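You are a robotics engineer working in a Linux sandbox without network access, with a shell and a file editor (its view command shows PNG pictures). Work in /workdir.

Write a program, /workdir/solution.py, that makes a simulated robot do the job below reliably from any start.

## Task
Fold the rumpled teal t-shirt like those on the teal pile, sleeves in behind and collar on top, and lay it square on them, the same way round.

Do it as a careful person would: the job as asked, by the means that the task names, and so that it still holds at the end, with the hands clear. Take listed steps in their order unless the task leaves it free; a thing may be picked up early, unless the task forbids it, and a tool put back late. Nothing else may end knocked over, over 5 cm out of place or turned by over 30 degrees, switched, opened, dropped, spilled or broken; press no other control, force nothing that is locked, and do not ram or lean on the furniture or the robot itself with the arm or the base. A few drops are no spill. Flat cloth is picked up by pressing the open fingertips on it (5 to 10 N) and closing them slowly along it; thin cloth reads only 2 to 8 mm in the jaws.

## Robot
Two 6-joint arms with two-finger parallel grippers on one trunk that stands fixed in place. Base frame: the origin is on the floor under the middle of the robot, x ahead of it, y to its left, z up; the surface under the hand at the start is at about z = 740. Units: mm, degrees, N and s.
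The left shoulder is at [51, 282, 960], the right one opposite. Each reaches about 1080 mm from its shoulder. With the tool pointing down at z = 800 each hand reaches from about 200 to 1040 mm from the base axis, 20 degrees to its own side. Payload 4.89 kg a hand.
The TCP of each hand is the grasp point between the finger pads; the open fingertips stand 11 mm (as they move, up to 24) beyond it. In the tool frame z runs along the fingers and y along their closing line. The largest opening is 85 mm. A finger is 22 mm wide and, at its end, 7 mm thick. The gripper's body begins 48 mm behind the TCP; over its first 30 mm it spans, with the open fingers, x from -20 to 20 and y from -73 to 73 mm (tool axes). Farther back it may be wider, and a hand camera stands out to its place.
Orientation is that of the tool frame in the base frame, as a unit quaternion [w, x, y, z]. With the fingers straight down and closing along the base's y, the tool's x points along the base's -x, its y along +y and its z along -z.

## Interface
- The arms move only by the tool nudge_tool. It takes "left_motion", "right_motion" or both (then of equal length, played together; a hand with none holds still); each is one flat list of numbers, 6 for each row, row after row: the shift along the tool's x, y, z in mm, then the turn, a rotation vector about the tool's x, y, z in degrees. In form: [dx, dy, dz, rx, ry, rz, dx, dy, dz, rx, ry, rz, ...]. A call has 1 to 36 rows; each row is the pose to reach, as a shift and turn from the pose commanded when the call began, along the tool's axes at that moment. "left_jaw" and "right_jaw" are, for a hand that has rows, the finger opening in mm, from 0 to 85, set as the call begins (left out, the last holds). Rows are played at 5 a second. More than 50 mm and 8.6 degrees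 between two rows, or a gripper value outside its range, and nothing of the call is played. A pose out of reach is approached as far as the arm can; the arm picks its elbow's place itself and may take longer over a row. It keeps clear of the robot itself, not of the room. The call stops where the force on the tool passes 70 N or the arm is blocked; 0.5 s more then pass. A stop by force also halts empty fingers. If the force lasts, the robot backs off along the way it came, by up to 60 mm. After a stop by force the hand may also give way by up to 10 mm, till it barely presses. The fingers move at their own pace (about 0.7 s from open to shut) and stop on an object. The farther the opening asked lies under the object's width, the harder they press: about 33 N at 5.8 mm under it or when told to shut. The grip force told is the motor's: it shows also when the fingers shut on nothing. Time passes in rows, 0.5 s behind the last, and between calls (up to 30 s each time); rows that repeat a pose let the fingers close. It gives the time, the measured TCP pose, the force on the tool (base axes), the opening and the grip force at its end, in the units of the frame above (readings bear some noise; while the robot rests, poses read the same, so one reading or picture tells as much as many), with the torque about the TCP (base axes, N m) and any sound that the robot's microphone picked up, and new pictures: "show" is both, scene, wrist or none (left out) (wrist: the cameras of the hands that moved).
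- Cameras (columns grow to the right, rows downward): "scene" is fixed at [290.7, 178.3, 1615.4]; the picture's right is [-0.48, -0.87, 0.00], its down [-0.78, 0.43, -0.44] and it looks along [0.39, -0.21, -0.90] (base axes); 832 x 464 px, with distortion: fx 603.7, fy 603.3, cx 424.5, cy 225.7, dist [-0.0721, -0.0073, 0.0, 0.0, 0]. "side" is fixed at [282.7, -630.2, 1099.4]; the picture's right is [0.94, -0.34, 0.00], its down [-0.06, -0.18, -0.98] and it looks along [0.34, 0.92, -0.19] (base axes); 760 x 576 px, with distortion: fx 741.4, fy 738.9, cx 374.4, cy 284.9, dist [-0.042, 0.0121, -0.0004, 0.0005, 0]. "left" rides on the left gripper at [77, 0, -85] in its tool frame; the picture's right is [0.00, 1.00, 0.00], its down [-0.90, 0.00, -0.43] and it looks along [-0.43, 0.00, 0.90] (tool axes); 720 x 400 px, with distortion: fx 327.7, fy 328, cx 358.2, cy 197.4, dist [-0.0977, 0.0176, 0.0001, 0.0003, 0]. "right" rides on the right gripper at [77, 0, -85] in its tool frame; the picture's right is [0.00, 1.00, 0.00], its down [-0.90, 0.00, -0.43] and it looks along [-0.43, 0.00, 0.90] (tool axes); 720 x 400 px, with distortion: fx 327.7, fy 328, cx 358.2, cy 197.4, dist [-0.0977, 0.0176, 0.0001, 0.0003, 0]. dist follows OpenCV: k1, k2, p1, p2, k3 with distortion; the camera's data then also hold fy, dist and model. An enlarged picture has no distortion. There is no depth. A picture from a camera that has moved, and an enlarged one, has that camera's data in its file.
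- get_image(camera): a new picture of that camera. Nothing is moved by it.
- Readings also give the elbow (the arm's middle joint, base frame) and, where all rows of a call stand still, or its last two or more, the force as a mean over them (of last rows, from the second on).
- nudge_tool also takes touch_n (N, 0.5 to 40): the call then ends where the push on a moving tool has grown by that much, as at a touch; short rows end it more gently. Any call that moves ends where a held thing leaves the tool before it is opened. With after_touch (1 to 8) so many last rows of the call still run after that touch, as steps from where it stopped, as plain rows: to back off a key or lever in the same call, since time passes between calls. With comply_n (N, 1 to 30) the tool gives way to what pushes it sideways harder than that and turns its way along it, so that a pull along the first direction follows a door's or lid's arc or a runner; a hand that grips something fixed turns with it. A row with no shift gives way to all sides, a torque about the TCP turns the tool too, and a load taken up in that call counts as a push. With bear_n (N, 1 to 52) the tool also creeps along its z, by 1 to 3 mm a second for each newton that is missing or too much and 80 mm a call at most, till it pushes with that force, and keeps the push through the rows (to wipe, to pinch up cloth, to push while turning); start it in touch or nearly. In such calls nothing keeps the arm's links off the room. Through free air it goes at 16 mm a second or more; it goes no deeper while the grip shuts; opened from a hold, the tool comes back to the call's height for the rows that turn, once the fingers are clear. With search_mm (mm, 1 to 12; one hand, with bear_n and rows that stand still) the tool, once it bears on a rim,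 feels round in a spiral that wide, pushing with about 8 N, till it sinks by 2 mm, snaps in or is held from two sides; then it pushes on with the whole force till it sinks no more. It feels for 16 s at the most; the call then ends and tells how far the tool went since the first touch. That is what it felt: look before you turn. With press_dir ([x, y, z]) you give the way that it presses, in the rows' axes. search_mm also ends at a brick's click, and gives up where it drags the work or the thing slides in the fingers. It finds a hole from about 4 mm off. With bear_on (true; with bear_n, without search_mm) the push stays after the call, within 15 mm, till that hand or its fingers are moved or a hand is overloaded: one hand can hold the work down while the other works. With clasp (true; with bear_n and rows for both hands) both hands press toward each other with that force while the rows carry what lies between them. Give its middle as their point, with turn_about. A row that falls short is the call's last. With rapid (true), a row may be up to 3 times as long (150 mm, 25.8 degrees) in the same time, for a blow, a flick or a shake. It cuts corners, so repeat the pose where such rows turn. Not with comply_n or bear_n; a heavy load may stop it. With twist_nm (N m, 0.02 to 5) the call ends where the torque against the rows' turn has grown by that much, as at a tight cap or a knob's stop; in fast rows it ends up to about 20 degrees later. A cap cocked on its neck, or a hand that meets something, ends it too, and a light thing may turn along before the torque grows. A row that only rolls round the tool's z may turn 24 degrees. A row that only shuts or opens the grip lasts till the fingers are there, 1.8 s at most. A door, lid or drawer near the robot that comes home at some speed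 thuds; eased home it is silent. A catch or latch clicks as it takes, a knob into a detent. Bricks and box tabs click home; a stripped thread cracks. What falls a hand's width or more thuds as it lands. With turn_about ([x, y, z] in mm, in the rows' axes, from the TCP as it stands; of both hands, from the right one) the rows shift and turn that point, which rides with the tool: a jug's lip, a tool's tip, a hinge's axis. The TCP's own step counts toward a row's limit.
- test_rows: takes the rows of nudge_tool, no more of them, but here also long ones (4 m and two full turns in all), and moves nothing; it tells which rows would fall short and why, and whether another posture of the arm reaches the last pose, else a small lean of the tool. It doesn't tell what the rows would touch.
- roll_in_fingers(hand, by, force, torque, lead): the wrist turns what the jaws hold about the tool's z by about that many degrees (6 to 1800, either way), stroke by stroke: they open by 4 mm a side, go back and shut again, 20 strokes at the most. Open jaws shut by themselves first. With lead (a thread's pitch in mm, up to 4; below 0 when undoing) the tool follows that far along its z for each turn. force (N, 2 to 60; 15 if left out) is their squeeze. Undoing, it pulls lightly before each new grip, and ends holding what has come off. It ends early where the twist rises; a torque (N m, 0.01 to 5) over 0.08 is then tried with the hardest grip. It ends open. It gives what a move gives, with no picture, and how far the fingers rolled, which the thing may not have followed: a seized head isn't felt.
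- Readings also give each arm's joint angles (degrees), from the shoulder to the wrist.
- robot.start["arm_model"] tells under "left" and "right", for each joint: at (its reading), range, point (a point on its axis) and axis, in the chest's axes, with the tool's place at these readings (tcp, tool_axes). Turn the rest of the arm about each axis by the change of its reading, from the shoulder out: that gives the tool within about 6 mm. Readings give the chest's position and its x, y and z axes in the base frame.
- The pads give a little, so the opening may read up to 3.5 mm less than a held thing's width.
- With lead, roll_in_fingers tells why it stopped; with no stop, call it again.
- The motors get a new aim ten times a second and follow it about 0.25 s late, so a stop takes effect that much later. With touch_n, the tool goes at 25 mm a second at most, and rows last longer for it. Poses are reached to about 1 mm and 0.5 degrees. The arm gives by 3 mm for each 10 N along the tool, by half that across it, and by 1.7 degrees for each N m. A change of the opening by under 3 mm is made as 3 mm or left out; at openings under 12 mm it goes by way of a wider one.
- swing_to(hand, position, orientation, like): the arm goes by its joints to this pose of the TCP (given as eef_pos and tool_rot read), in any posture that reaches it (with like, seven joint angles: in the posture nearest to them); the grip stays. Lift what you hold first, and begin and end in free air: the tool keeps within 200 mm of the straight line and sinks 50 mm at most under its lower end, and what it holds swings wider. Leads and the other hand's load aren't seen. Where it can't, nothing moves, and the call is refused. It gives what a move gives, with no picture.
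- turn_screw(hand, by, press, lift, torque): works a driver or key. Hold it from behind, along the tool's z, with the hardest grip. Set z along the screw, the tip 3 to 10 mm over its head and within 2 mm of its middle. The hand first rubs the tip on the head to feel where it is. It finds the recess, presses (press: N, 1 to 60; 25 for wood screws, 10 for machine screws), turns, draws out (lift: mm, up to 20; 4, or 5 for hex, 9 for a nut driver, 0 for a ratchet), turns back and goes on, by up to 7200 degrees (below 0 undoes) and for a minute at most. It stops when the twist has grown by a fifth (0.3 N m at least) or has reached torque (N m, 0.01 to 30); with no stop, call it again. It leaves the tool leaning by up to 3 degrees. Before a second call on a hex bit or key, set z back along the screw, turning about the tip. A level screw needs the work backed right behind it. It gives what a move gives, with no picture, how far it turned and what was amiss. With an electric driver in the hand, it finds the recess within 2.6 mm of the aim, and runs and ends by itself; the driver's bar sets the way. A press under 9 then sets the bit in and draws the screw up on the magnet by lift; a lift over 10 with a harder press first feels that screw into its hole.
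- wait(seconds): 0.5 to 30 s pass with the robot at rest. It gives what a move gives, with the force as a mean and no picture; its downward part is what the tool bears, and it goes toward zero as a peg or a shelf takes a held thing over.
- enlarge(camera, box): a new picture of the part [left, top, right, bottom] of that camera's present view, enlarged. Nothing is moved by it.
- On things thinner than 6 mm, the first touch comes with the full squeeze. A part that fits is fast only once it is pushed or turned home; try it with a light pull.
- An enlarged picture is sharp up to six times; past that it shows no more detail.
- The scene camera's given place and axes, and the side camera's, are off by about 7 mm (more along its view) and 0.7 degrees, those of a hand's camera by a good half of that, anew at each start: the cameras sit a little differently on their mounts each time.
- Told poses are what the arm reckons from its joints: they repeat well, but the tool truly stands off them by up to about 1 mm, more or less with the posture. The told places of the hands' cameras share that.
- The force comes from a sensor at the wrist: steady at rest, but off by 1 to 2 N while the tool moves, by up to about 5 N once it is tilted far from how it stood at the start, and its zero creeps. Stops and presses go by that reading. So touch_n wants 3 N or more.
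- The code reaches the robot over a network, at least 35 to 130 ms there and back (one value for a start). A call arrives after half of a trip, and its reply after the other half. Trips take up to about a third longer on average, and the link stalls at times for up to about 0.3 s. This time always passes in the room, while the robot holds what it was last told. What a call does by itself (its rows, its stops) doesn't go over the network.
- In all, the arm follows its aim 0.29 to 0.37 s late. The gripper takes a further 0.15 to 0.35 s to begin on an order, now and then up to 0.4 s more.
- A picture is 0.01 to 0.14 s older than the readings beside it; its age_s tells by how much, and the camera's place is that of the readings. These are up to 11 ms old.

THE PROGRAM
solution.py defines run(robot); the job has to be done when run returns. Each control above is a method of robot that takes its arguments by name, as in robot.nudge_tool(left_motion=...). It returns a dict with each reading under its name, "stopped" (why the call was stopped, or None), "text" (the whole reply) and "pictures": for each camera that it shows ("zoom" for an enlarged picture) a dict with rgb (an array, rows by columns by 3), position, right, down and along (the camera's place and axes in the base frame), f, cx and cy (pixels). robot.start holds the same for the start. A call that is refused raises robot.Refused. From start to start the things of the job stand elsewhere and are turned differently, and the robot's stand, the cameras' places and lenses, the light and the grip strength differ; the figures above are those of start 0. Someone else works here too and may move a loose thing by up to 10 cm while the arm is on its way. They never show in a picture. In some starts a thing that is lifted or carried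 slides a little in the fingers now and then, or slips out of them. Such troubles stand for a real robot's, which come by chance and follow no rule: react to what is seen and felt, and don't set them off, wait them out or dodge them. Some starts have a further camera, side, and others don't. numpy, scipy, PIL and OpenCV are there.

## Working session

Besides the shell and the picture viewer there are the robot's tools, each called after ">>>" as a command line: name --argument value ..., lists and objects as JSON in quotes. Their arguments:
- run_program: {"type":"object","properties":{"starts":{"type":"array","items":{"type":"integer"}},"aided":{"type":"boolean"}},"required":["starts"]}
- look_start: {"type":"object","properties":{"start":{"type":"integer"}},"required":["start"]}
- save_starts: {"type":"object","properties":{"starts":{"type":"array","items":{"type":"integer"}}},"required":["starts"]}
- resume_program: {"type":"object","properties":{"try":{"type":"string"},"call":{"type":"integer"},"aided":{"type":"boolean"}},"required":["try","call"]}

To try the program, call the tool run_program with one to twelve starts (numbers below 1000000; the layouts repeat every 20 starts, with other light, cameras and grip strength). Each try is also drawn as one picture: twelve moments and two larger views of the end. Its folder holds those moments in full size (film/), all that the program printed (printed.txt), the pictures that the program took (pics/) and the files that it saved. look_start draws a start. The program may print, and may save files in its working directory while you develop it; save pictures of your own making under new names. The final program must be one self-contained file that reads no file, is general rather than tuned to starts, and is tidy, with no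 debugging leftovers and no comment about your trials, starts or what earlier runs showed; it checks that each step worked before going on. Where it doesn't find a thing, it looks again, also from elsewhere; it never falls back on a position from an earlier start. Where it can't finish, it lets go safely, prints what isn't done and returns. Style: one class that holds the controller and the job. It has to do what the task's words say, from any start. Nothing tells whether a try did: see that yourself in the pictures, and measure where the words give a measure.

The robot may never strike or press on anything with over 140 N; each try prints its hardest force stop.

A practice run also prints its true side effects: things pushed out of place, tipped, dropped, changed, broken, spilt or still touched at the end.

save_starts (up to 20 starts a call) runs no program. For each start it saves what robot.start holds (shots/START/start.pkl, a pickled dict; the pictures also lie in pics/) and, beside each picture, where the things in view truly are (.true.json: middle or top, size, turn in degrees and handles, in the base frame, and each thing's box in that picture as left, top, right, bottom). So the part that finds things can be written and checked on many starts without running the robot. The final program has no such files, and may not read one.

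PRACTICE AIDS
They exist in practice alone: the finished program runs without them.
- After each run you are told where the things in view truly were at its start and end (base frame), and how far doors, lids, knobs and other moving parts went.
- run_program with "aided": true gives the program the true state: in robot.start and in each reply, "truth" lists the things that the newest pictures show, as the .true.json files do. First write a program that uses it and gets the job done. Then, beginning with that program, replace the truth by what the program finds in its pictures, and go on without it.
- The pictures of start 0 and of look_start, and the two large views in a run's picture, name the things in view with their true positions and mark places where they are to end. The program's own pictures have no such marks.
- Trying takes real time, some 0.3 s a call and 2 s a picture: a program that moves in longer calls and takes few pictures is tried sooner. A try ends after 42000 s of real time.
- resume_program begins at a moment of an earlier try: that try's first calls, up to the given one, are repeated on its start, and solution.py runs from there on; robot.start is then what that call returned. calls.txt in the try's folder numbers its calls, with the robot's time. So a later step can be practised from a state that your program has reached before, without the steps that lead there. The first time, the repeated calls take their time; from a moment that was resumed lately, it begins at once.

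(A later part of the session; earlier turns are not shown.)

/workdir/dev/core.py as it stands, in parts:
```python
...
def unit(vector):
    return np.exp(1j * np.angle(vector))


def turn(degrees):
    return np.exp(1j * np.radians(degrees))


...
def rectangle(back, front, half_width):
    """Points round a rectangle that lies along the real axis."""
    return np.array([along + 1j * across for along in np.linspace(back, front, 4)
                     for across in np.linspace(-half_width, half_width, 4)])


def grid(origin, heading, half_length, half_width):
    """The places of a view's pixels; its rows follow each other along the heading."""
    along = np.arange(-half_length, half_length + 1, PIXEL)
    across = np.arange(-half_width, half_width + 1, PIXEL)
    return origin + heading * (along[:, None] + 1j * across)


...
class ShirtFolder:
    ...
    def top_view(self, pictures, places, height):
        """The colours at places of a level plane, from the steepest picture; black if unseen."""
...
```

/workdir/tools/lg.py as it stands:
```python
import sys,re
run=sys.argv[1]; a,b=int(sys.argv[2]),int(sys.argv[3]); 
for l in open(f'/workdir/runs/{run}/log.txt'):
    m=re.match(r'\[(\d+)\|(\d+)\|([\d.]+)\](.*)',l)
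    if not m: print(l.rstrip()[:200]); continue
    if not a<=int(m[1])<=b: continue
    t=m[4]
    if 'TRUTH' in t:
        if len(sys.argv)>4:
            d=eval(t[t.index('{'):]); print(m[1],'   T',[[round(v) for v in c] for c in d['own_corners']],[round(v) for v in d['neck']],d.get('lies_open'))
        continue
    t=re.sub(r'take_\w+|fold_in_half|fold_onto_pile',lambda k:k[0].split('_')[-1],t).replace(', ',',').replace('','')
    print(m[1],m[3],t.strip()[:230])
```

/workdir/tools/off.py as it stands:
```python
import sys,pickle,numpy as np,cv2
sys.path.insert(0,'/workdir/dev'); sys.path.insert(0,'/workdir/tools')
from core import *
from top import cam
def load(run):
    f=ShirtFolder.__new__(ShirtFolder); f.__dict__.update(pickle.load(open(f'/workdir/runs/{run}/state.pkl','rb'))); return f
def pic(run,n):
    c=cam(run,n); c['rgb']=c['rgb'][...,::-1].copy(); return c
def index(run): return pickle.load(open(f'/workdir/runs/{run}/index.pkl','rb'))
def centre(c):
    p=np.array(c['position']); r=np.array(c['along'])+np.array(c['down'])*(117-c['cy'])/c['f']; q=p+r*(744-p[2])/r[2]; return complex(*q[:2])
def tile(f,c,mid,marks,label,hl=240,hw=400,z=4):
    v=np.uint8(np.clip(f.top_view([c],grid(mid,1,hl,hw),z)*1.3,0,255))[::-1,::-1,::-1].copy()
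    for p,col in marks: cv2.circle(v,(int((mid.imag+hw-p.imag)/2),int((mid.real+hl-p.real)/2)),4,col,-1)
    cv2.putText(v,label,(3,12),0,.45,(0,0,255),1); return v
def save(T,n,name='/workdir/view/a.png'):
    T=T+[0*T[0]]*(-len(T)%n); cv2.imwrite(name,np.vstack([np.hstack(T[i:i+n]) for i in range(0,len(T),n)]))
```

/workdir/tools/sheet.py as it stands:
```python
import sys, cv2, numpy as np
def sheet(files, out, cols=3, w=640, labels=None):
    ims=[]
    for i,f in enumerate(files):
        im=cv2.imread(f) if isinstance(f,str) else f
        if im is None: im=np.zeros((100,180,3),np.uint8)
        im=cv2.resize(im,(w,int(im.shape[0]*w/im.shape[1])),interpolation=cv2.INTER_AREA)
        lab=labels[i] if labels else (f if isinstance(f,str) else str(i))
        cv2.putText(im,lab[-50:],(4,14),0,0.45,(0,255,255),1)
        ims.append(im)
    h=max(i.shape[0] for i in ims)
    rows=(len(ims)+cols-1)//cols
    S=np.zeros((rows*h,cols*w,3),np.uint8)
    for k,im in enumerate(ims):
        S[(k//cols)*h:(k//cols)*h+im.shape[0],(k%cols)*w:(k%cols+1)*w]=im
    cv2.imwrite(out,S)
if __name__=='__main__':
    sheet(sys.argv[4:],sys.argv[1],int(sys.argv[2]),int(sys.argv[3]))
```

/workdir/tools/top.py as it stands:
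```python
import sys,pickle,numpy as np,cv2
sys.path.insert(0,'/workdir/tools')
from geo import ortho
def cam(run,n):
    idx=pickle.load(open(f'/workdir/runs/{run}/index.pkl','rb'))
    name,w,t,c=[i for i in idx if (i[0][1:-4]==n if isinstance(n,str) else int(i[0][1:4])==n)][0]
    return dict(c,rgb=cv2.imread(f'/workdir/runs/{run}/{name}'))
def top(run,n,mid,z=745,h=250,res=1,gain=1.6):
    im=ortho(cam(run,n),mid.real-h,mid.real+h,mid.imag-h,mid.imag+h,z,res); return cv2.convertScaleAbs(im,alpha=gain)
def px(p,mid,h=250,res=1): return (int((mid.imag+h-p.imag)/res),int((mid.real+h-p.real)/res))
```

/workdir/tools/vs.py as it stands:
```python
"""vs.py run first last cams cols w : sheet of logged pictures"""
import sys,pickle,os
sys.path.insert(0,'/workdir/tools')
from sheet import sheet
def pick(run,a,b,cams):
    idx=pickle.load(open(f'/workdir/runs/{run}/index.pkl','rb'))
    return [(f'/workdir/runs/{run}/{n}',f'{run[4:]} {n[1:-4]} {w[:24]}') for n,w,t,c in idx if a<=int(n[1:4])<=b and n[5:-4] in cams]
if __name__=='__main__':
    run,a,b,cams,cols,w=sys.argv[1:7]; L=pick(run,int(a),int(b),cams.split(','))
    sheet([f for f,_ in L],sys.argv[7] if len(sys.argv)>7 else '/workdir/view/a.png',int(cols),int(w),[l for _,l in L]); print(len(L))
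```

View /workdir/view/a.png

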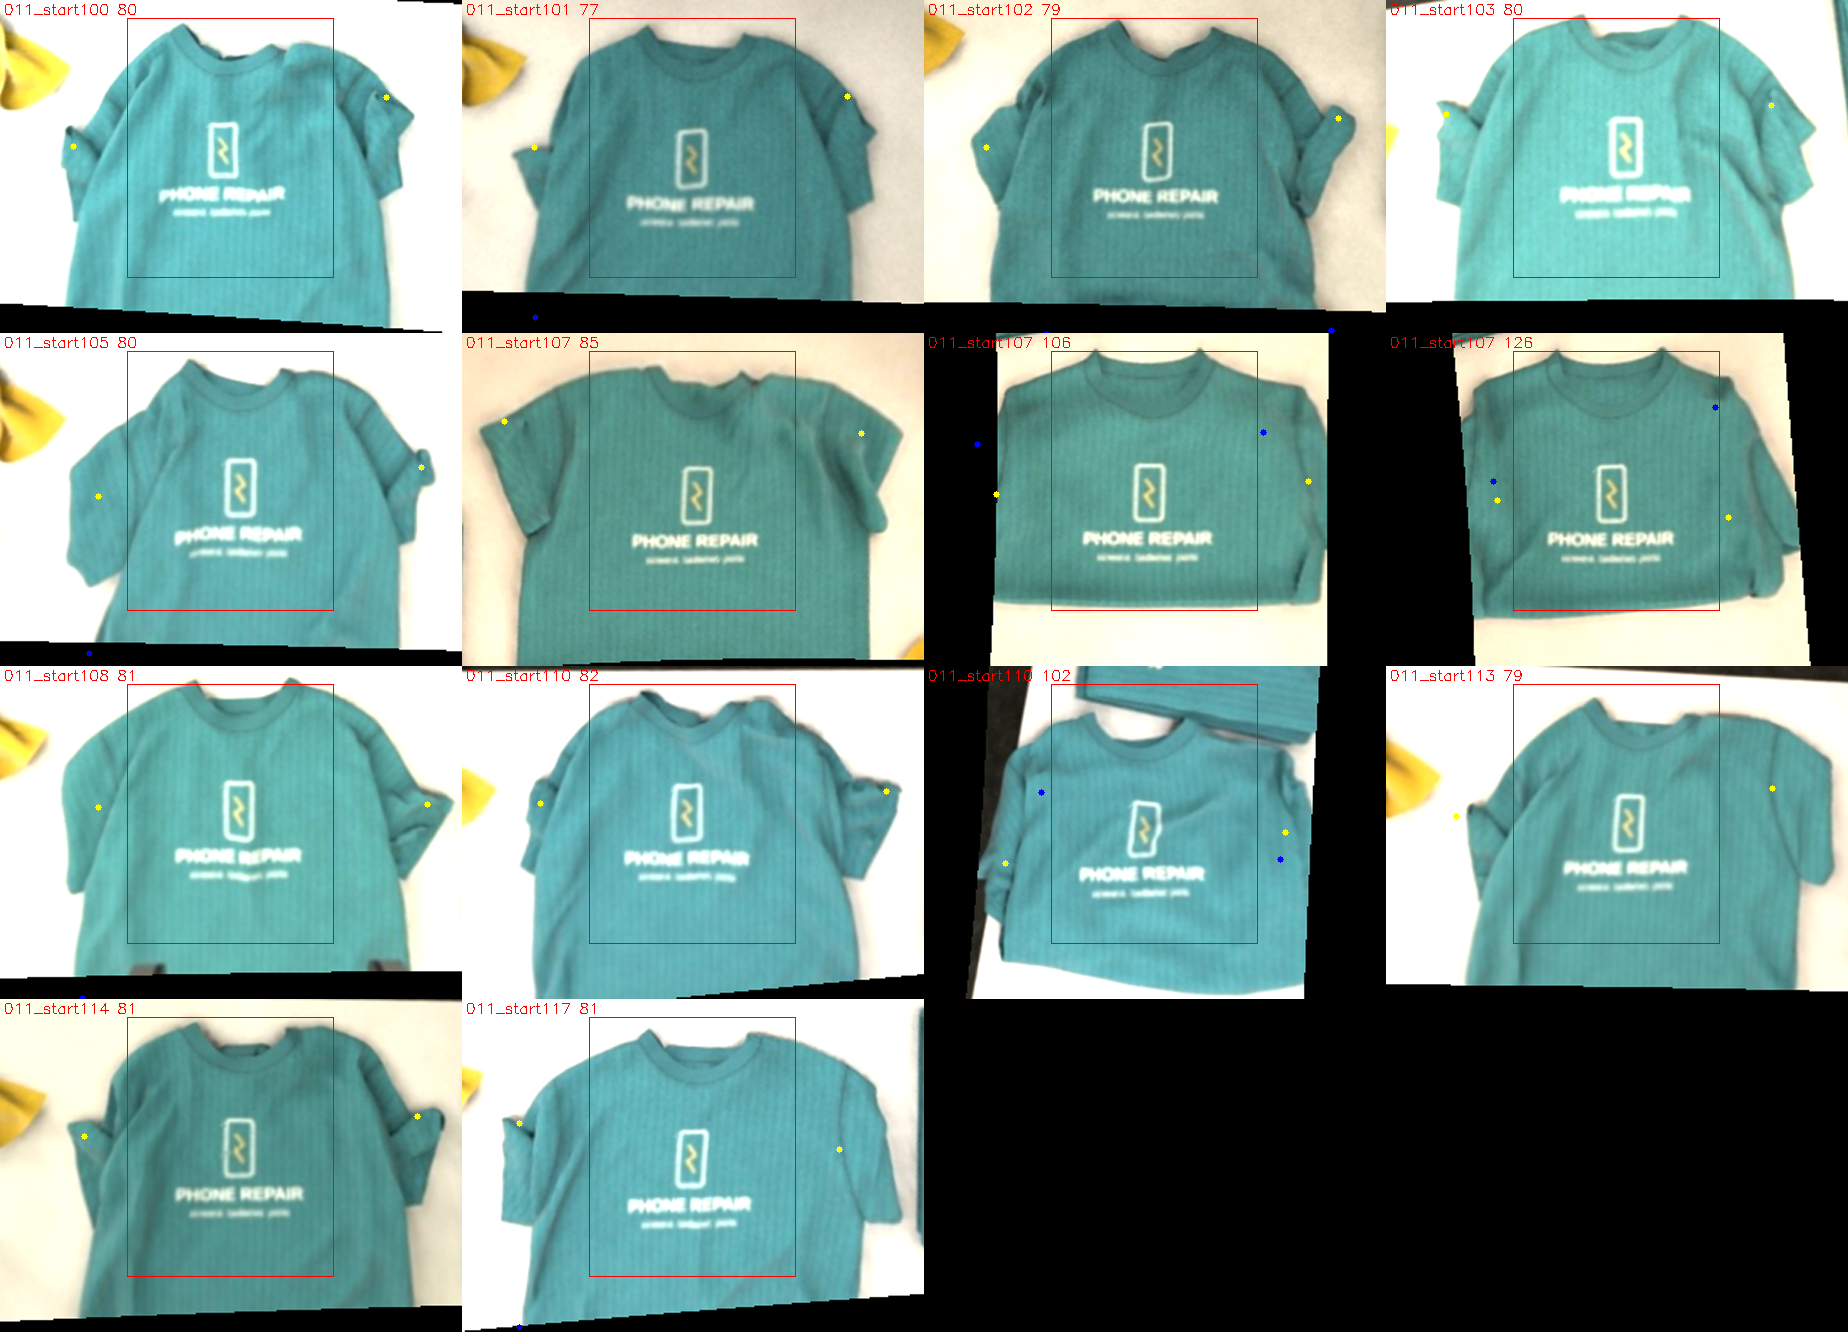

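```bash
cd /workdir; python3 tools/lg.py 011_start107 66 106 | cut -c1-130 | grep -v "pinch"; python3 - <<'EOF'
import sys; sys.path.insert(0,'/workdir/tools')
from vs import *
L=pick('011_start107',68,84,['side','scene'])+pick('011_start105',68,79,['side','scene'])+pick('011_start103',68,79,['side','scene'])
sheet([f for f,_ in L],'/workdir/view/a.png',5,390,[l for _,l in L]); print(len(L))
EOF
```

```text
68 117.0 plan (564-76j) 1
69 120.5 attempt/lay_out/pull_taut L[492,126,1456] F[-1,-1,-1] w4.0 R[500,-283,1458] F[1,0,-1] w3.2
70 121.7 attempt/lay_out/pull_taut L[490,152,1461] F[0,-6,-1] w4.4 R[498,-306,1460] F[1,4,-1] w3.2
70 121.7 TAUT 455 ['left','right']
73 125.4 attempt/lay_out/lay L[960,156,890] F[-1,-4,-1] w4.0 R[967,-294,890] F[0,3,0] w3.2
76 125.4 STORY down
77 129.3 attempt/lay_out/turn_face_up L[950,161,1461] F[-2,-5,-4] w4.0 R[958,-294,1460] F[-1,2,-2] w3.2
80 132.9 attempt/lay_out/turn_face_up/lay L[492,143,889] F[0,-2,0] w4.0 R[498,-294,890] F[1,2,0] w3.2
83 135.3 attempt/lay_out/turn_face_up/release L[491,143,959] F[0,0,0] w45.6 R[498,-295,960] F[0,0,0] w45.2
84 137.3 attempt/lay_out/study_end/measure_shirt/look L[630,-7,1290] F[0,-1,-1] w45.6 R[391,-489,1161] F[1,0,0] w45.2
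85 137.3 match (748-86j) -0.5 0.98
85 137.3 STORY half
85 137.3 grip (192+192j)
85 137.3 top edge [-999,151,184,207,220,223,218,215,214,227,234,231,224,207,182,161,-999]
85 137.3 grip (192-192j)
90 145.3 plan (708-12j) 76
91 149.1 attempt/fold_to_length/half/pull_taut L[551,163,1398] F[0,0,-1] w3.2 R[874,85,1395] F[-1,-2,-2] w3.2
92 150.3 attempt/fold_to_length/half/pull_taut L[524,162,1401] F[0,-1,0] w3.2 R[879,73,1402] F[-2,-2,-2] w3.2
93 151.3 attempt/fold_to_length/half/pull_taut L[500,160,1401] F[3,0,-1] w3.2 R[882,64,1402] F[-4,-1,-2] w3.2
94 152.3 attempt/fold_to_length/half/pull_taut L[475,159,1402] F[8,-2,-1] w3.2 R[885,57,1402] F[-8,0,-2] w3.2
94 152.3 TAUT 409 ['left','right']
97 158.0 attempt/fold_to_length/half L[540,152,774] F[2,0,1] w3.2 R[934,58,773] F[-1,-1,0] w2.8
100 160.2 attempt/fold_to_length/half/release L[534,129,839] F[0,0,0] w45.2 R[918,28,834] F[0,-1,-2] w44.8
103 163.2 attempt/fold_to_length/bring_pile_near/find_pile_again/see_pile/look L[584,384,1275] F[0,0,0] w45.2 R[391,-490,1162] F[1
104 163.2 match (561+383j) 1.0 1.0
104 163.2 pile seen (647+385j) 1.0 1.0
105 165.3 attempt/fold_to_length/measure_shirt/look L[617,20,1279] F[0,0,0] w45.2 R[390,-491,1161] F[1,0,0] w44.8
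106 165.3 match (696-69j) 77.0 0.97
106 165.3 STORY half
106 165.3 grip (188+192j)
106 165.3 top edge [-999,-999,154,209,215,230,251,243,240,243,253,234,219,199,-999,-999,-999]
106 165.3 grip (196-160j)
19
```

View /workdir/view/a.png

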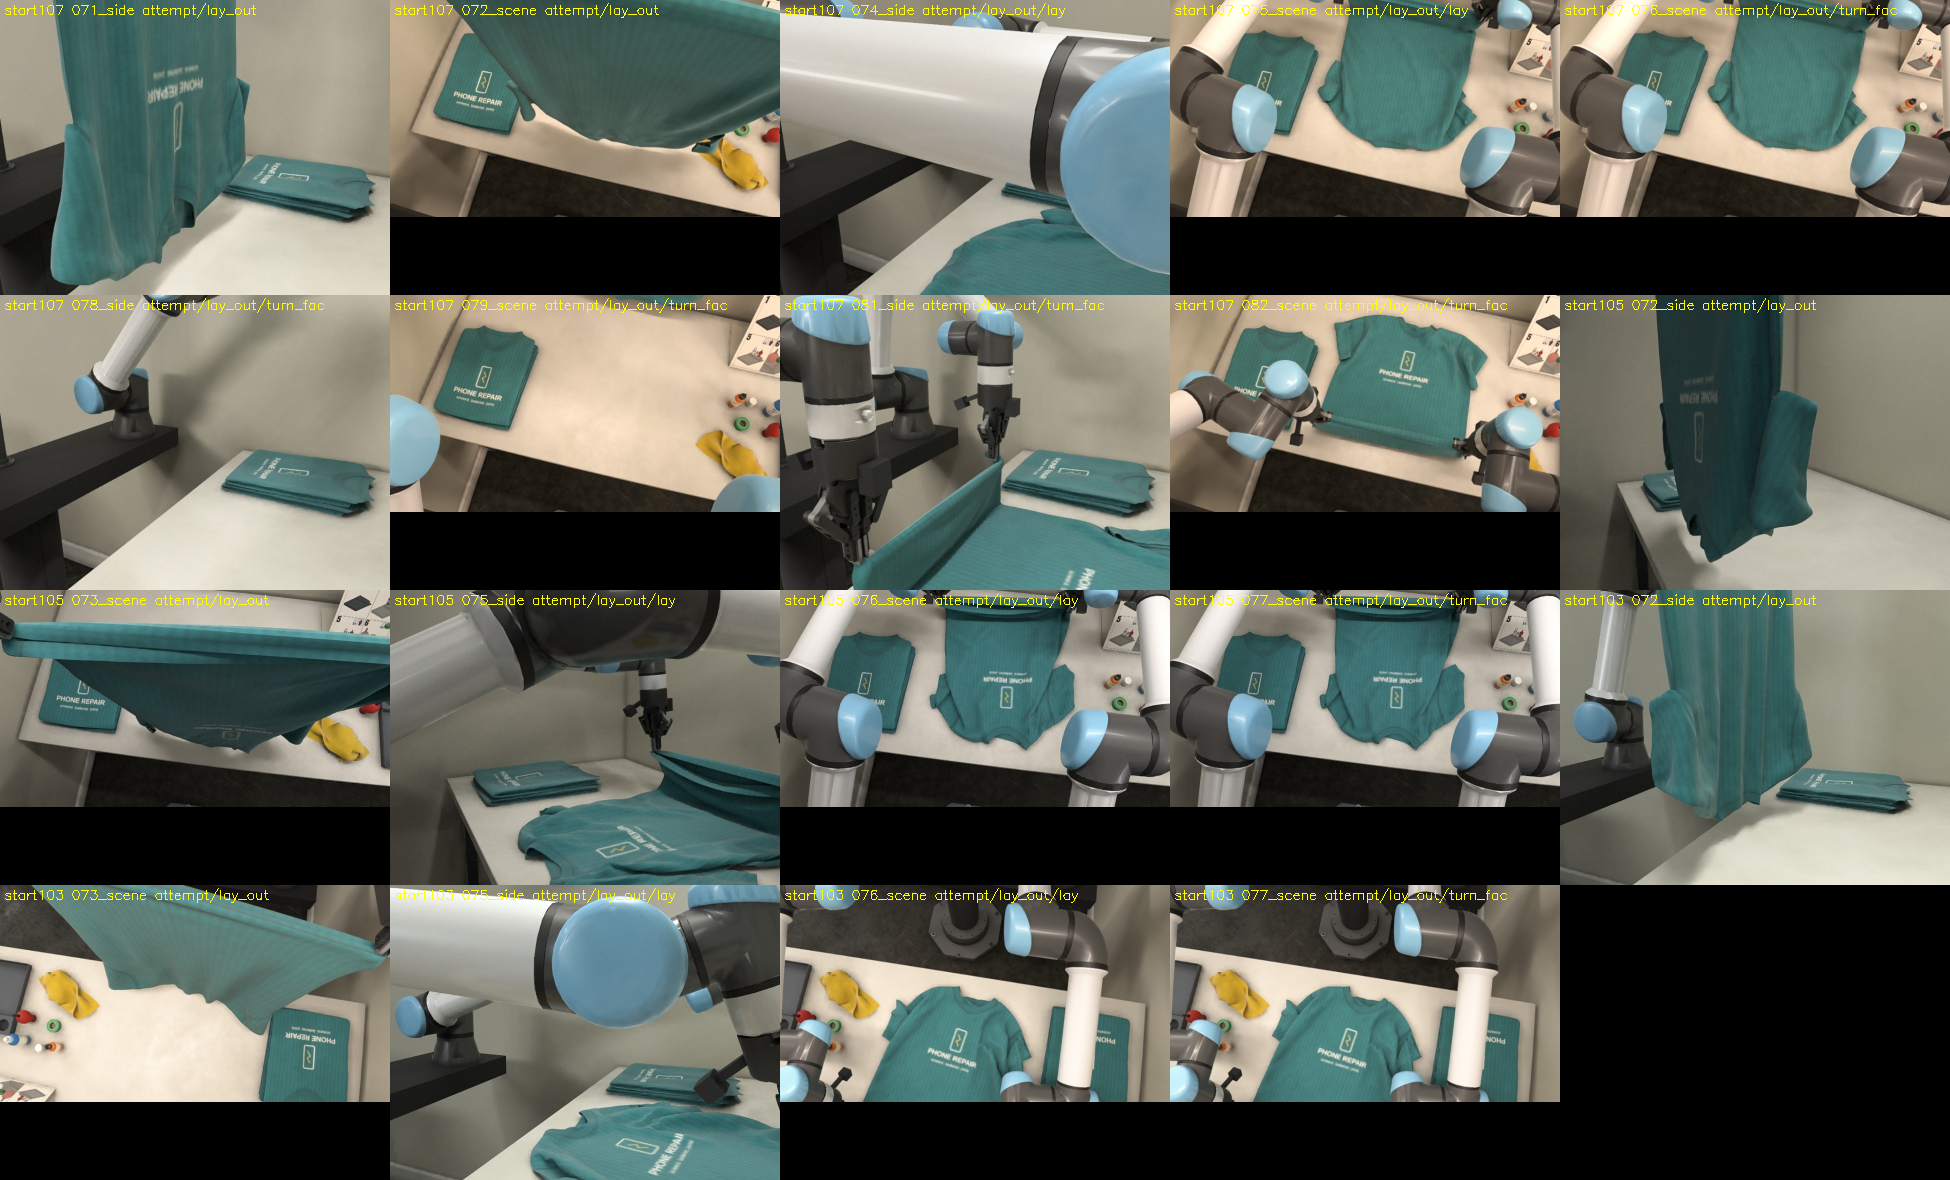

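```bash
cd /workdir; python3 - <<'EOF'
import sys; sys.path.insert(0,'/workdir/tools')
from off import *
import core
from geo import ortho
T=[]
for run,ns in (('011_start100',None),('011_start108',None)):
    f=load(run); idx=index(run)
    L=[i for i in idx if 'measure_pile' in i[1] or 'see_pile' in i[1]][:3]
    print([(i[0],i[1][-30:]) for i in L],f.eye_error)
    for i in L[-2:]:
        c=pic(run,i[0][1:-4]); c['rgb']=c['rgb'][:234]
        face=unit(complex(*(-np.array(c['down']))[:2])); e=f.eye_error*face; c['position']=np.array(c['position'])-[e.real,e.imag,0]
        core.PIXEL=0.5
        v=f.top_view([c],core.grid(650+386j,turn(1),220,170),35); v=np.uint8(np.clip(v*1.6,0,255))[::-1,::-1,::-1].copy()
        cv2.rectangle(v,(2*27,2*34),(2*313,2*406),(0,0,255),1)
        T.append(cv2.resize(v,None,fx=.72,fy=.72,interpolation=cv2.INTER_AREA))
save(T,4)
EOF
grep -h "fold_onto_pile/pinch/shift" runs/010_*/log.txt | sed 's/.*shift//' | awk '{print}' | grep -v "w8[01]" | cut -c1-100; for r in runs/010_*; do echo $r $(grep -h "half fold" $r/log.txt | sed 's/.*length//') $(grep -h "fold_onto_pile L" $r/log.txt | head -1 | grep -o "w[0-9.]*"); done
```

```text
[('v005_left.jpg', 'tempt/survey/measure_pile/look'), ('v013_left.jpg', 'y/adjust_eye/measure_pile/look'), ('v015_left.jpg', 'urvey/adjust_eye/see_pile/look')] (-6.000000000000057-5.999999999999991j)
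[('v005_left.jpg', 'tempt/survey/measure_pile/look'), ('v013_left.jpg', 'y/adjust_eye/measure_pile/look'), ('v015_left.jpg', 'urvey/adjust_eye/see_pile/look')] (-9.000000000000037+4.999999999999985j)
 L[639, 103, 766] F[1, -2, 27] w4.5 R[884, -48, 770] F[0, 1, 29] w7.7 
 L[731, 363, 767] F[-1, 0, 29] w6.0 R[793, 100, 768] F[-1, 0, 25] w7.7 
 L[596, 566, 801] F[0, 0, 0] w50.9 R[391, -359, 1162] F[0, 0, 0] w34.8 
 L[596, 566, 798] F[0, 0, 0] w50.9 R[391, -359, 1162] F[0, 0, 0] w34.8 
 L[596, 566, 796] F[0, 0, 0] w50.9 R[391, -359, 1162] F[0, 0, 0] w34.8 
 L[596, 566, 796] F[0, 0, 0] w2.9 R[391, -359, 1162] F[0, 0, 0] w34.8 
 L[576, 86, 769] F[-2, 1, 38] w8.4 R[727, -117, 768] F[1, 1, 29] w7.6 
 L[660, 113, 767] F[-4, -2, 32] w6.3 R[823, -122, 768] F[1, 1, 26] w8.0 
 L[646, 106, 765] F[4, 4, 28] w6.6 R[884, -74, 768] F[-2, -2, 23] w6.6 
 L[945, 57, 770] F[-1, 1, 24] w8.8 R[880, -182, 766] F[-2, 4, 26] w5.6 
 L[697, 518, 808] F[-2, 1, 10] w6.5 R[388, -360, 1158] F[0, 0, 0] w34.7 
 L[645, 105, 767] F[0, -1, 31] w4.8 R[877, -44, 768] F[1, -1, 26] w8.0 
 L[900, -9, 770] F[-4, -2, 21] w8.5 R[819, -226, 766] F[3, 0, 24] w4.4 
 L[663, 119, 767] F[1, 0, 28] w7.5 R[894, -15, 769] F[-2, 2, 21] w10.5 
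 L[803, 235, 768] F[1, -3, 27] w6.0 R[882, -28, 768] F[3, 2, 22] w6.8 
 L[818, 235, 767] F[3, -3, 27] w6.5 R[903, -28, 771] F[0, 0, 26] w7.5 
 L[804, 231, 766] F[-3, -3, 25] w4.5 R[904, -41, 768] F[-4, 3, 21] w7.6 
runs/010_start80 384 356 w4.0 w6.4
runs/010_start81 367 356 w5.5 w6.7
runs/010_start82 350 358 w7.6 w6.8
runs/010_start84 384 356 w5.2 w6.7
runs/010_start85 396 360 w3.9 w5.9
runs/010_start86 344 360 w7.2 w4.0
runs/010_start87 373 358 w4.8 w7.1
runs/010_start88 331 356 w8.1 w4.0
runs/010_start90 366 356 w6.5 w8.8
runs/010_start93 373 354 w4.0 w6.4
runs/010_start94 374 356 w4.7 w7.3
runs/010_start97 388 356 w3.9 w7.3
```

View /workdir/view/a.png

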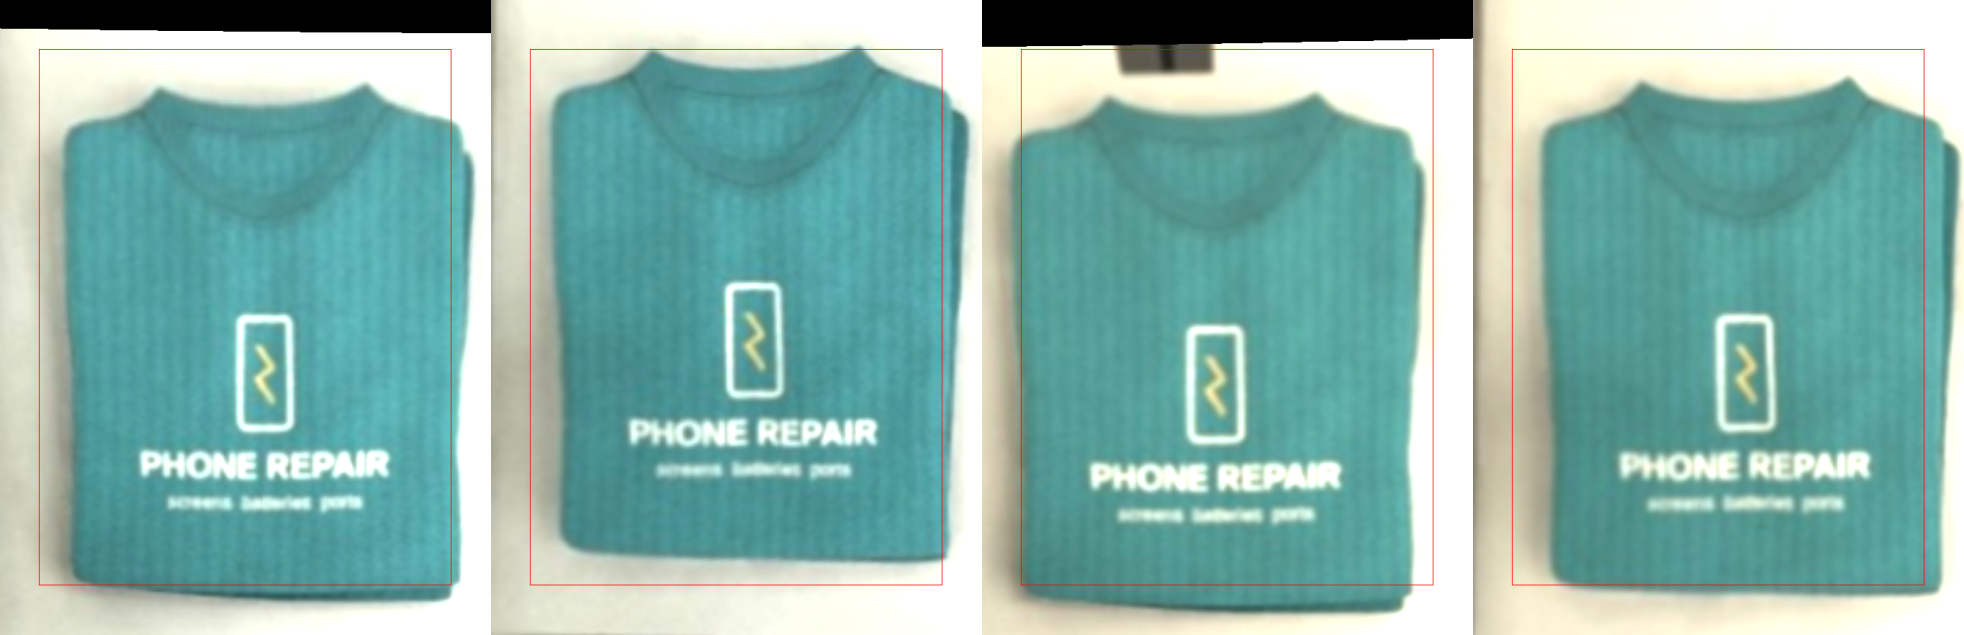

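```bash
cd /workdir; for r in 102 113 101; do echo == $r; awk '/STORY frompile/{p=1} p' runs/011_start$r/log.txt | grep -v TRUTH | grep -E "STORY|TAUT| corner| end |hem|plan|TROUBLE|shift L|short" | sed 's/attempt.//; s/take_//g; s/  */ /g; s/, /,/g' | cut -c1-130 | awk '!/shift/ || !/w4[01]/'; done; python3 - <<'EOF'
import sys; sys.path.insert(0,'/workdir/tools')
from vs import *
L=[]
for r,a in (('102',120),('113',135),('100',122),('108',122)): L+=pick('011_start'+r,a,200,['left','right'])[:8]
sheet([f for f,_ in L],'/workdir/view/a.png',8,245,[l for _,l in L]); print(len(L))
EOF
```

```text
== 102
[118|5890|175.8] STORY frompile
[122|6138|184.5] from_pile/pinch/shift L[567,309,808] F[1,1,6] w4.4 R[390,-489,1160] F[0,0,0] w35.2 
[122|6138|184.5] STORY tail
[122|6138|184.5] plan (756+116j) 47
[128|6578|194.7] end (644+123j) expected (432-225j)
[129|6676|196.8] tail/second/release L[750,118,1276] F[0,1,0] w44.8 R[563,-4,1236] F[0,0,0] w40.4 | left hand out of reach,approac
[131|6722|201.0] corner (616+115j) 13
[134|6874|204.9] tail/second/corners/pinch/shift L[389,358,1159] F[0,1,1] w44.8 R[635,120,768] F[0,0,12] w4.4 
[134|6874|204.9] STORY tail
[134|6874|204.9] plan (708-332j) -53
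[141|7480|216.0] end (699-296j) expected (428+46j)
[144|7603|221.5] corner (629-256j) -15
[147|7905|225.8] tail/second/corners/pinch/shift L[647,-262,771] F[-1,2,17] w9.6 R[390,-488,1161] F[0,0,0] w44.8 
[147|7905|225.8] STORY tail
[147|7905|225.8] plan (756+116j) 47
[154|8682|237.0] end (778+35j) expected (432-225j)
[155|8809|239.3] tail/second/release L[747,120,1278] F[0,1,0] w45.6 R[609,75,1240] F[0,-1,1] w40.0 | left hand out of reach,approa
[157|8864|244.3] corner (752-11j) 121
[160|9047|249.7] tail/second/corners/pinch/shift L[390,359,1161] F[0,2,1] w45.6 R[745,4,768] F[2,0,12] w8.0 
[160|9047|249.7] STORY tail
[160|9047|249.7] plan (708-332j) -53
[166|9680|260.6] end (506-130j) expected (428+46j)
[167|9840|262.6] corner (506-128j) -29
== 113
[134|6425|205.0] STORY frompile
[139|6978|218.2] from_pile/pinch/shift L[868,412,808] F[0,1,5] w6.7 R[390,-383,1159] F[0,0,0] w35.2 
[139|6978|218.2] STORY tail
[139|6978|218.2] plan (964+244j) 48
[146|7758|231.2] end (973+233j) expected (648-104j)
[149|7922|237.4] TROUBLE no corner shows
[152|7932|240.1] STORY heap
[158|7959|247.8] corner (853+225j) 28
[161|8477|256.2] heap/corners/pinch/shift L[865,229,767] F[-1,0,12] w6.7 R[389,-383,1159] F[0,0,0] w45.1 
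[161|8477|256.2] STORY tail
[161|8477|256.2] plan (964+244j) 48
[168|9129|268.6] end (947+213j) expected (648-104j)
[171|9301|275.4] corner (881+181j) -2
[171|9301|275.4] TROUBLE the shirt lies out of reach
[174|9314|278.1] STORY heap
[180|9348|286.1] corner (887+187j) -6
[183|9578|290.2] heap/corners/pinch/shift L[899,184,768] F[-1,-1,11] w5.1 R[390,-383,1159] F[0,0,0] w45.1 
[183|9578|290.2] STORY tail
[183|9578|290.2] plan (964+244j) 48
== 101
[132|6454|222.7] STORY frompile
[137|6992|236.3] from_pile/pinch/shift L[724,655,808] F[0,1,7] w5.2 R[390,-360,1160] F[-1,0,0] w34.8 
[137|6992|236.3] STORY tail
[137|6992|236.3] plan (852+484j) 45
[142|7436|246.7] end (565+231j) expected (521+150j)
[143|7541|249.7] corner (567+223j) 30
[146|7776|255.3] tail/second/corners/pinch/shift L[852,483,1222] F[0,0,-1] w2.4 R[583,233,766] F[-2,1,8] w4.0 
[146|7776|255.3] plan (484+276j) 0
[151|8169|264.6] TAUT 753 ['left','right']
[158|8611|272.9] end (656+275j) expected (554+276j)
[159|8709|274.7] corner (654+271j) 32
[162|8963|279.8] lay_out/second/corners/pinch/shift L[670,281,766] F[0,2,9] w3.6 R[844,55,889] F[0,0,-1] w4.0 
[162|8963|279.8] plan (484+276j) 0
[169|9454|289.3] TAUT 569 ['right','left']
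[177|10057|298.4] lay_out/see_end L[845,504,890] F[0,0,-1] w3.6 R[415,218,1244] F[0,0,-1] w40.4 | right hand out of reach,approach
[177|10057|298.4] TROUBLE the right hand fell short
30
```

View /workdir/view/a.png

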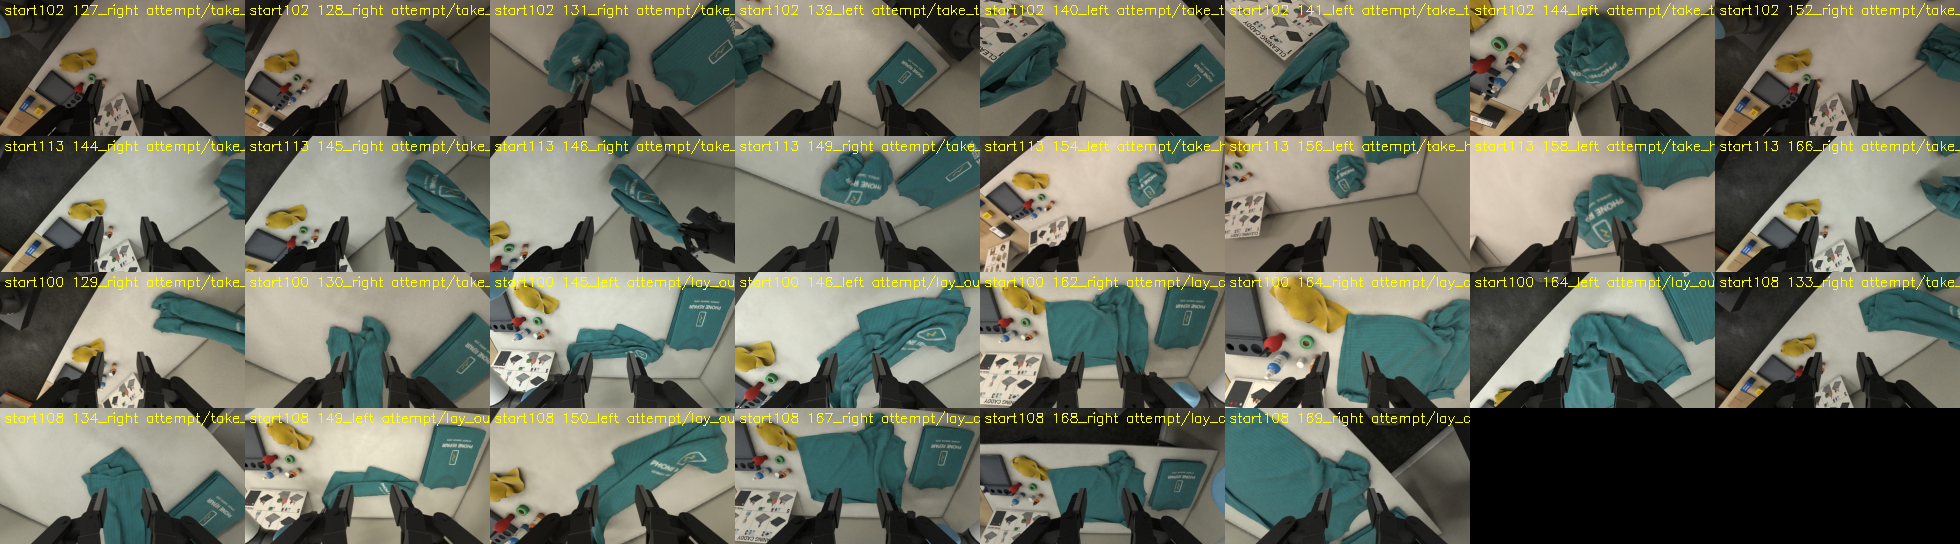

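```bash
cd /workdir; for r in 103 101 114; do echo == $r; grep -v TRUTH runs/011_start$r/log.txt | grep -E "slide|pile seen|TROUBLE|let_go" | sed 's/attempt.//; s/fold_to_length.//; s/  */ /g; s/, /,/g; s/R\[.*w[0-9.]* //' | cut -c1-170; done; python3 - <<'EOF'
import pickle,glob
for d in sorted(glob.glob('/workdir/runs/011_*')):
    st,calls=pickle.load(open(d+'/calls.pkl','rb')); last={}; out=[]
    for n,k,o in calls:
        for t in o.get('truth') or []:
            if t['name']=='folded teal t-shirt':
                key=t['centre'][2]>760; v=(*map(int,t['centre'][:2]),int(t['yaw']))
                if key in last and last[key]!=v: out.append(('T' if key else 'B',)+v)
                last[key]=v
    print(d[-8:],*[str(o).replace(' ','') for o in out])
EOF
python3 - <<'EOF'
import sys; sys.path.insert(0,'/workdir/tools')
from vs import *
L=[]
for r in ('101','103','113','114'): L+=[x for x in pick('011_start'+r,0,200,['side']) if 'slide' in [i for i in pickle.load(open(f'/workdir/runs/011_start{r}/index.pkl','rb')) if x[0].endswith(i[0])][0][1]]
sheet([f for f,_ in L],'/workdir/view/a.png',4,480,[l for _,l in L]); print(len(L))
EOF
```

```text
== 103
[15|103|28.3] pile seen (742+580j) 2.0 0.99
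[98|5308|158.4] pile seen (748+585j) 1.5 1.0
[98|5308|158.4] STORY slide-180
[99|5312|160.8] bring_pile_near/slide_pile L[739,709,848] F[0,0,0] w85.0 
[100|5325|166.8] bring_pile_near/slide_pile L[738,779,763] F[0,0,0] w85.0 
[101|5362|170.1] bring_pile_near/slide_pile L[742,573,764] F[0,2,2] w85.0 
[104|5425|172.4] bring_pile_near/slide_pile L[742,593,999] F[1,0,0] w85.0 
[106|5434|175.6] pile seen (751+411j) 1.0 0.99
[126|6487|204.1] STORY slide174
[127|6494|206.2] try_to/put_pile_back/slide_pile L[747,297,849] F[1,-1,1] w85.0 
[128|6510|212.3] try_to/put_pile_back/slide_pile L[748,227,761] F[0,0,1] w85.0 
[129|6677|215.7] try_to/put_pile_back/slide_pile L[747,426,765] F[-1,-6,10] w87.5 
[132|6768|217.2] try_to/put_pile_back/slide_pile L[745,408,936] F[-1,0,0] w85.0 the measured one
[132|6768|217.2] TROUBLE stopped in row 3 (left hand): the held thing left the tool; the commanded pose is now the measured one
[134|6777|217.2] TROUBLE its collar is not over that of the pile; it sticks out
== 101
[15|105|30.4] pile seen (598+736j) 1.7 0.99
[94|4921|154.4] pile seen (597+735j) 1.2 1.0
[94|4921|154.4] STORY slide-255
[95|4928|157.7] bring_pile_near/slide_pile L[590,856,848] F[-1,0,0] w84.8 
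[96|4941|163.9] bring_pile_near/slide_pile L[587,928,763] F[-1,0,0] w84.8 
[97|4961|168.0] bring_pile_near/slide_pile L[594,647,764] F[0,2,1] w84.8 
[100|4974|170.6] bring_pile_near/slide_pile L[594,666,998] F[0,0,0] w84.8 
[102|4980|172.9] pile seen (603+484j) 0.2 1.0
[122|6204|205.8] STORY slide250
[123|6211|208.2] try_to/put_pile_back/slide_pile L[598,373,848] F[0,0,0] w85.2 
[124|6226|214.4] try_to/put_pile_back/slide_pile L[597,300,762] F[0,1,0] w85.2 
[125|6383|218.6] try_to/put_pile_back/slide_pile L[596,578,760] F[0,-2,0] w85.2 
[128|6442|220.3] try_to/put_pile_back/slide_pile L[597,558,1000] F[0,0,0] w85.2 
[130|6451|222.7] pile seen (646+734j) 4.7 0.86
[130|6451|222.7] TROUBLE its print is creased or hidden; its collar is not over that of the pile; it lies askew; it sticks out
[177|10057|298.4] TROUBLE the right hand fell short
== 114
[15|96|27.6] pile seen (789+428j) 0.8 0.99
[99|4959|143.7] pile seen (795+433j) 0.3 1.0
[99|4959|143.7] STORY slide-60
[100|4964|145.9] bring_pile_near/slide_pile L[790,557,850] F[1,-1,-1] w85.1 
[101|4977|151.9] bring_pile_near/slide_pile L[788,628,762] F[0,-1,-1] w85.1 
[102|4986|153.9] bring_pile_near/slide_pile L[788,541,763] F[1,1,-1] w85.1 
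[105|4994|155.3] bring_pile_near/slide_pile L[788,561,999] F[0,-1,-1] w85.1 
[107|5000|157.6] pile seen (791+373j) -2.2 1.0
[127|6385|190.2] STORY slide59
[128|6391|192.6] try_to/put_pile_back/slide_pile L[782,260,849] F[0,0,1] w85.1 
[129|6405|198.7] try_to/put_pile_back/slide_pile L[778,190,761] F[0,0,1] w85.1 
[130|6462|200.6] try_to/put_pile_back/slide_pile L[782,275,761] F[0,-2,-1] w85.1 
[133|6496|202.3] try_to/put_pile_back/slide_pile L[781,254,1000] F[0,0,-1] w85.1 
[135|6503|204.6] pile seen (835+433j) 1.8 0.84
[135|6503|204.6] TROUBLE its print is creased or hidden; it sticks out
start100
start101 ('B',612,495,-92) ('T',605,485,-89) ('B',612,494,-92) ('T',603,729,-89) ('B',609,732,-92) ('T',603,730,-89)
start102
start103 ('T',753,411,-89) ('B',758,409,-92) ('T',752,411,-89) ('B',759,570,-91) ('T',754,579,-89) ('T',754,580,-89)
start105
start106
start107
start108
start110
start113 ('B',759,431,-90) ('T',755,412,-88) ('T',748,484,-86) ('B',752,499,-89)
start114 ('B',806,390,-92) ('T',796,375,-91) ('T',800,427,-92) ('B',809,439,-93) ('T',799,427,-92)
start117 ('B',756,419,-92) ('T',746,408,-90) ('T',751,431,-92) ('B',761,439,-93)
8
```

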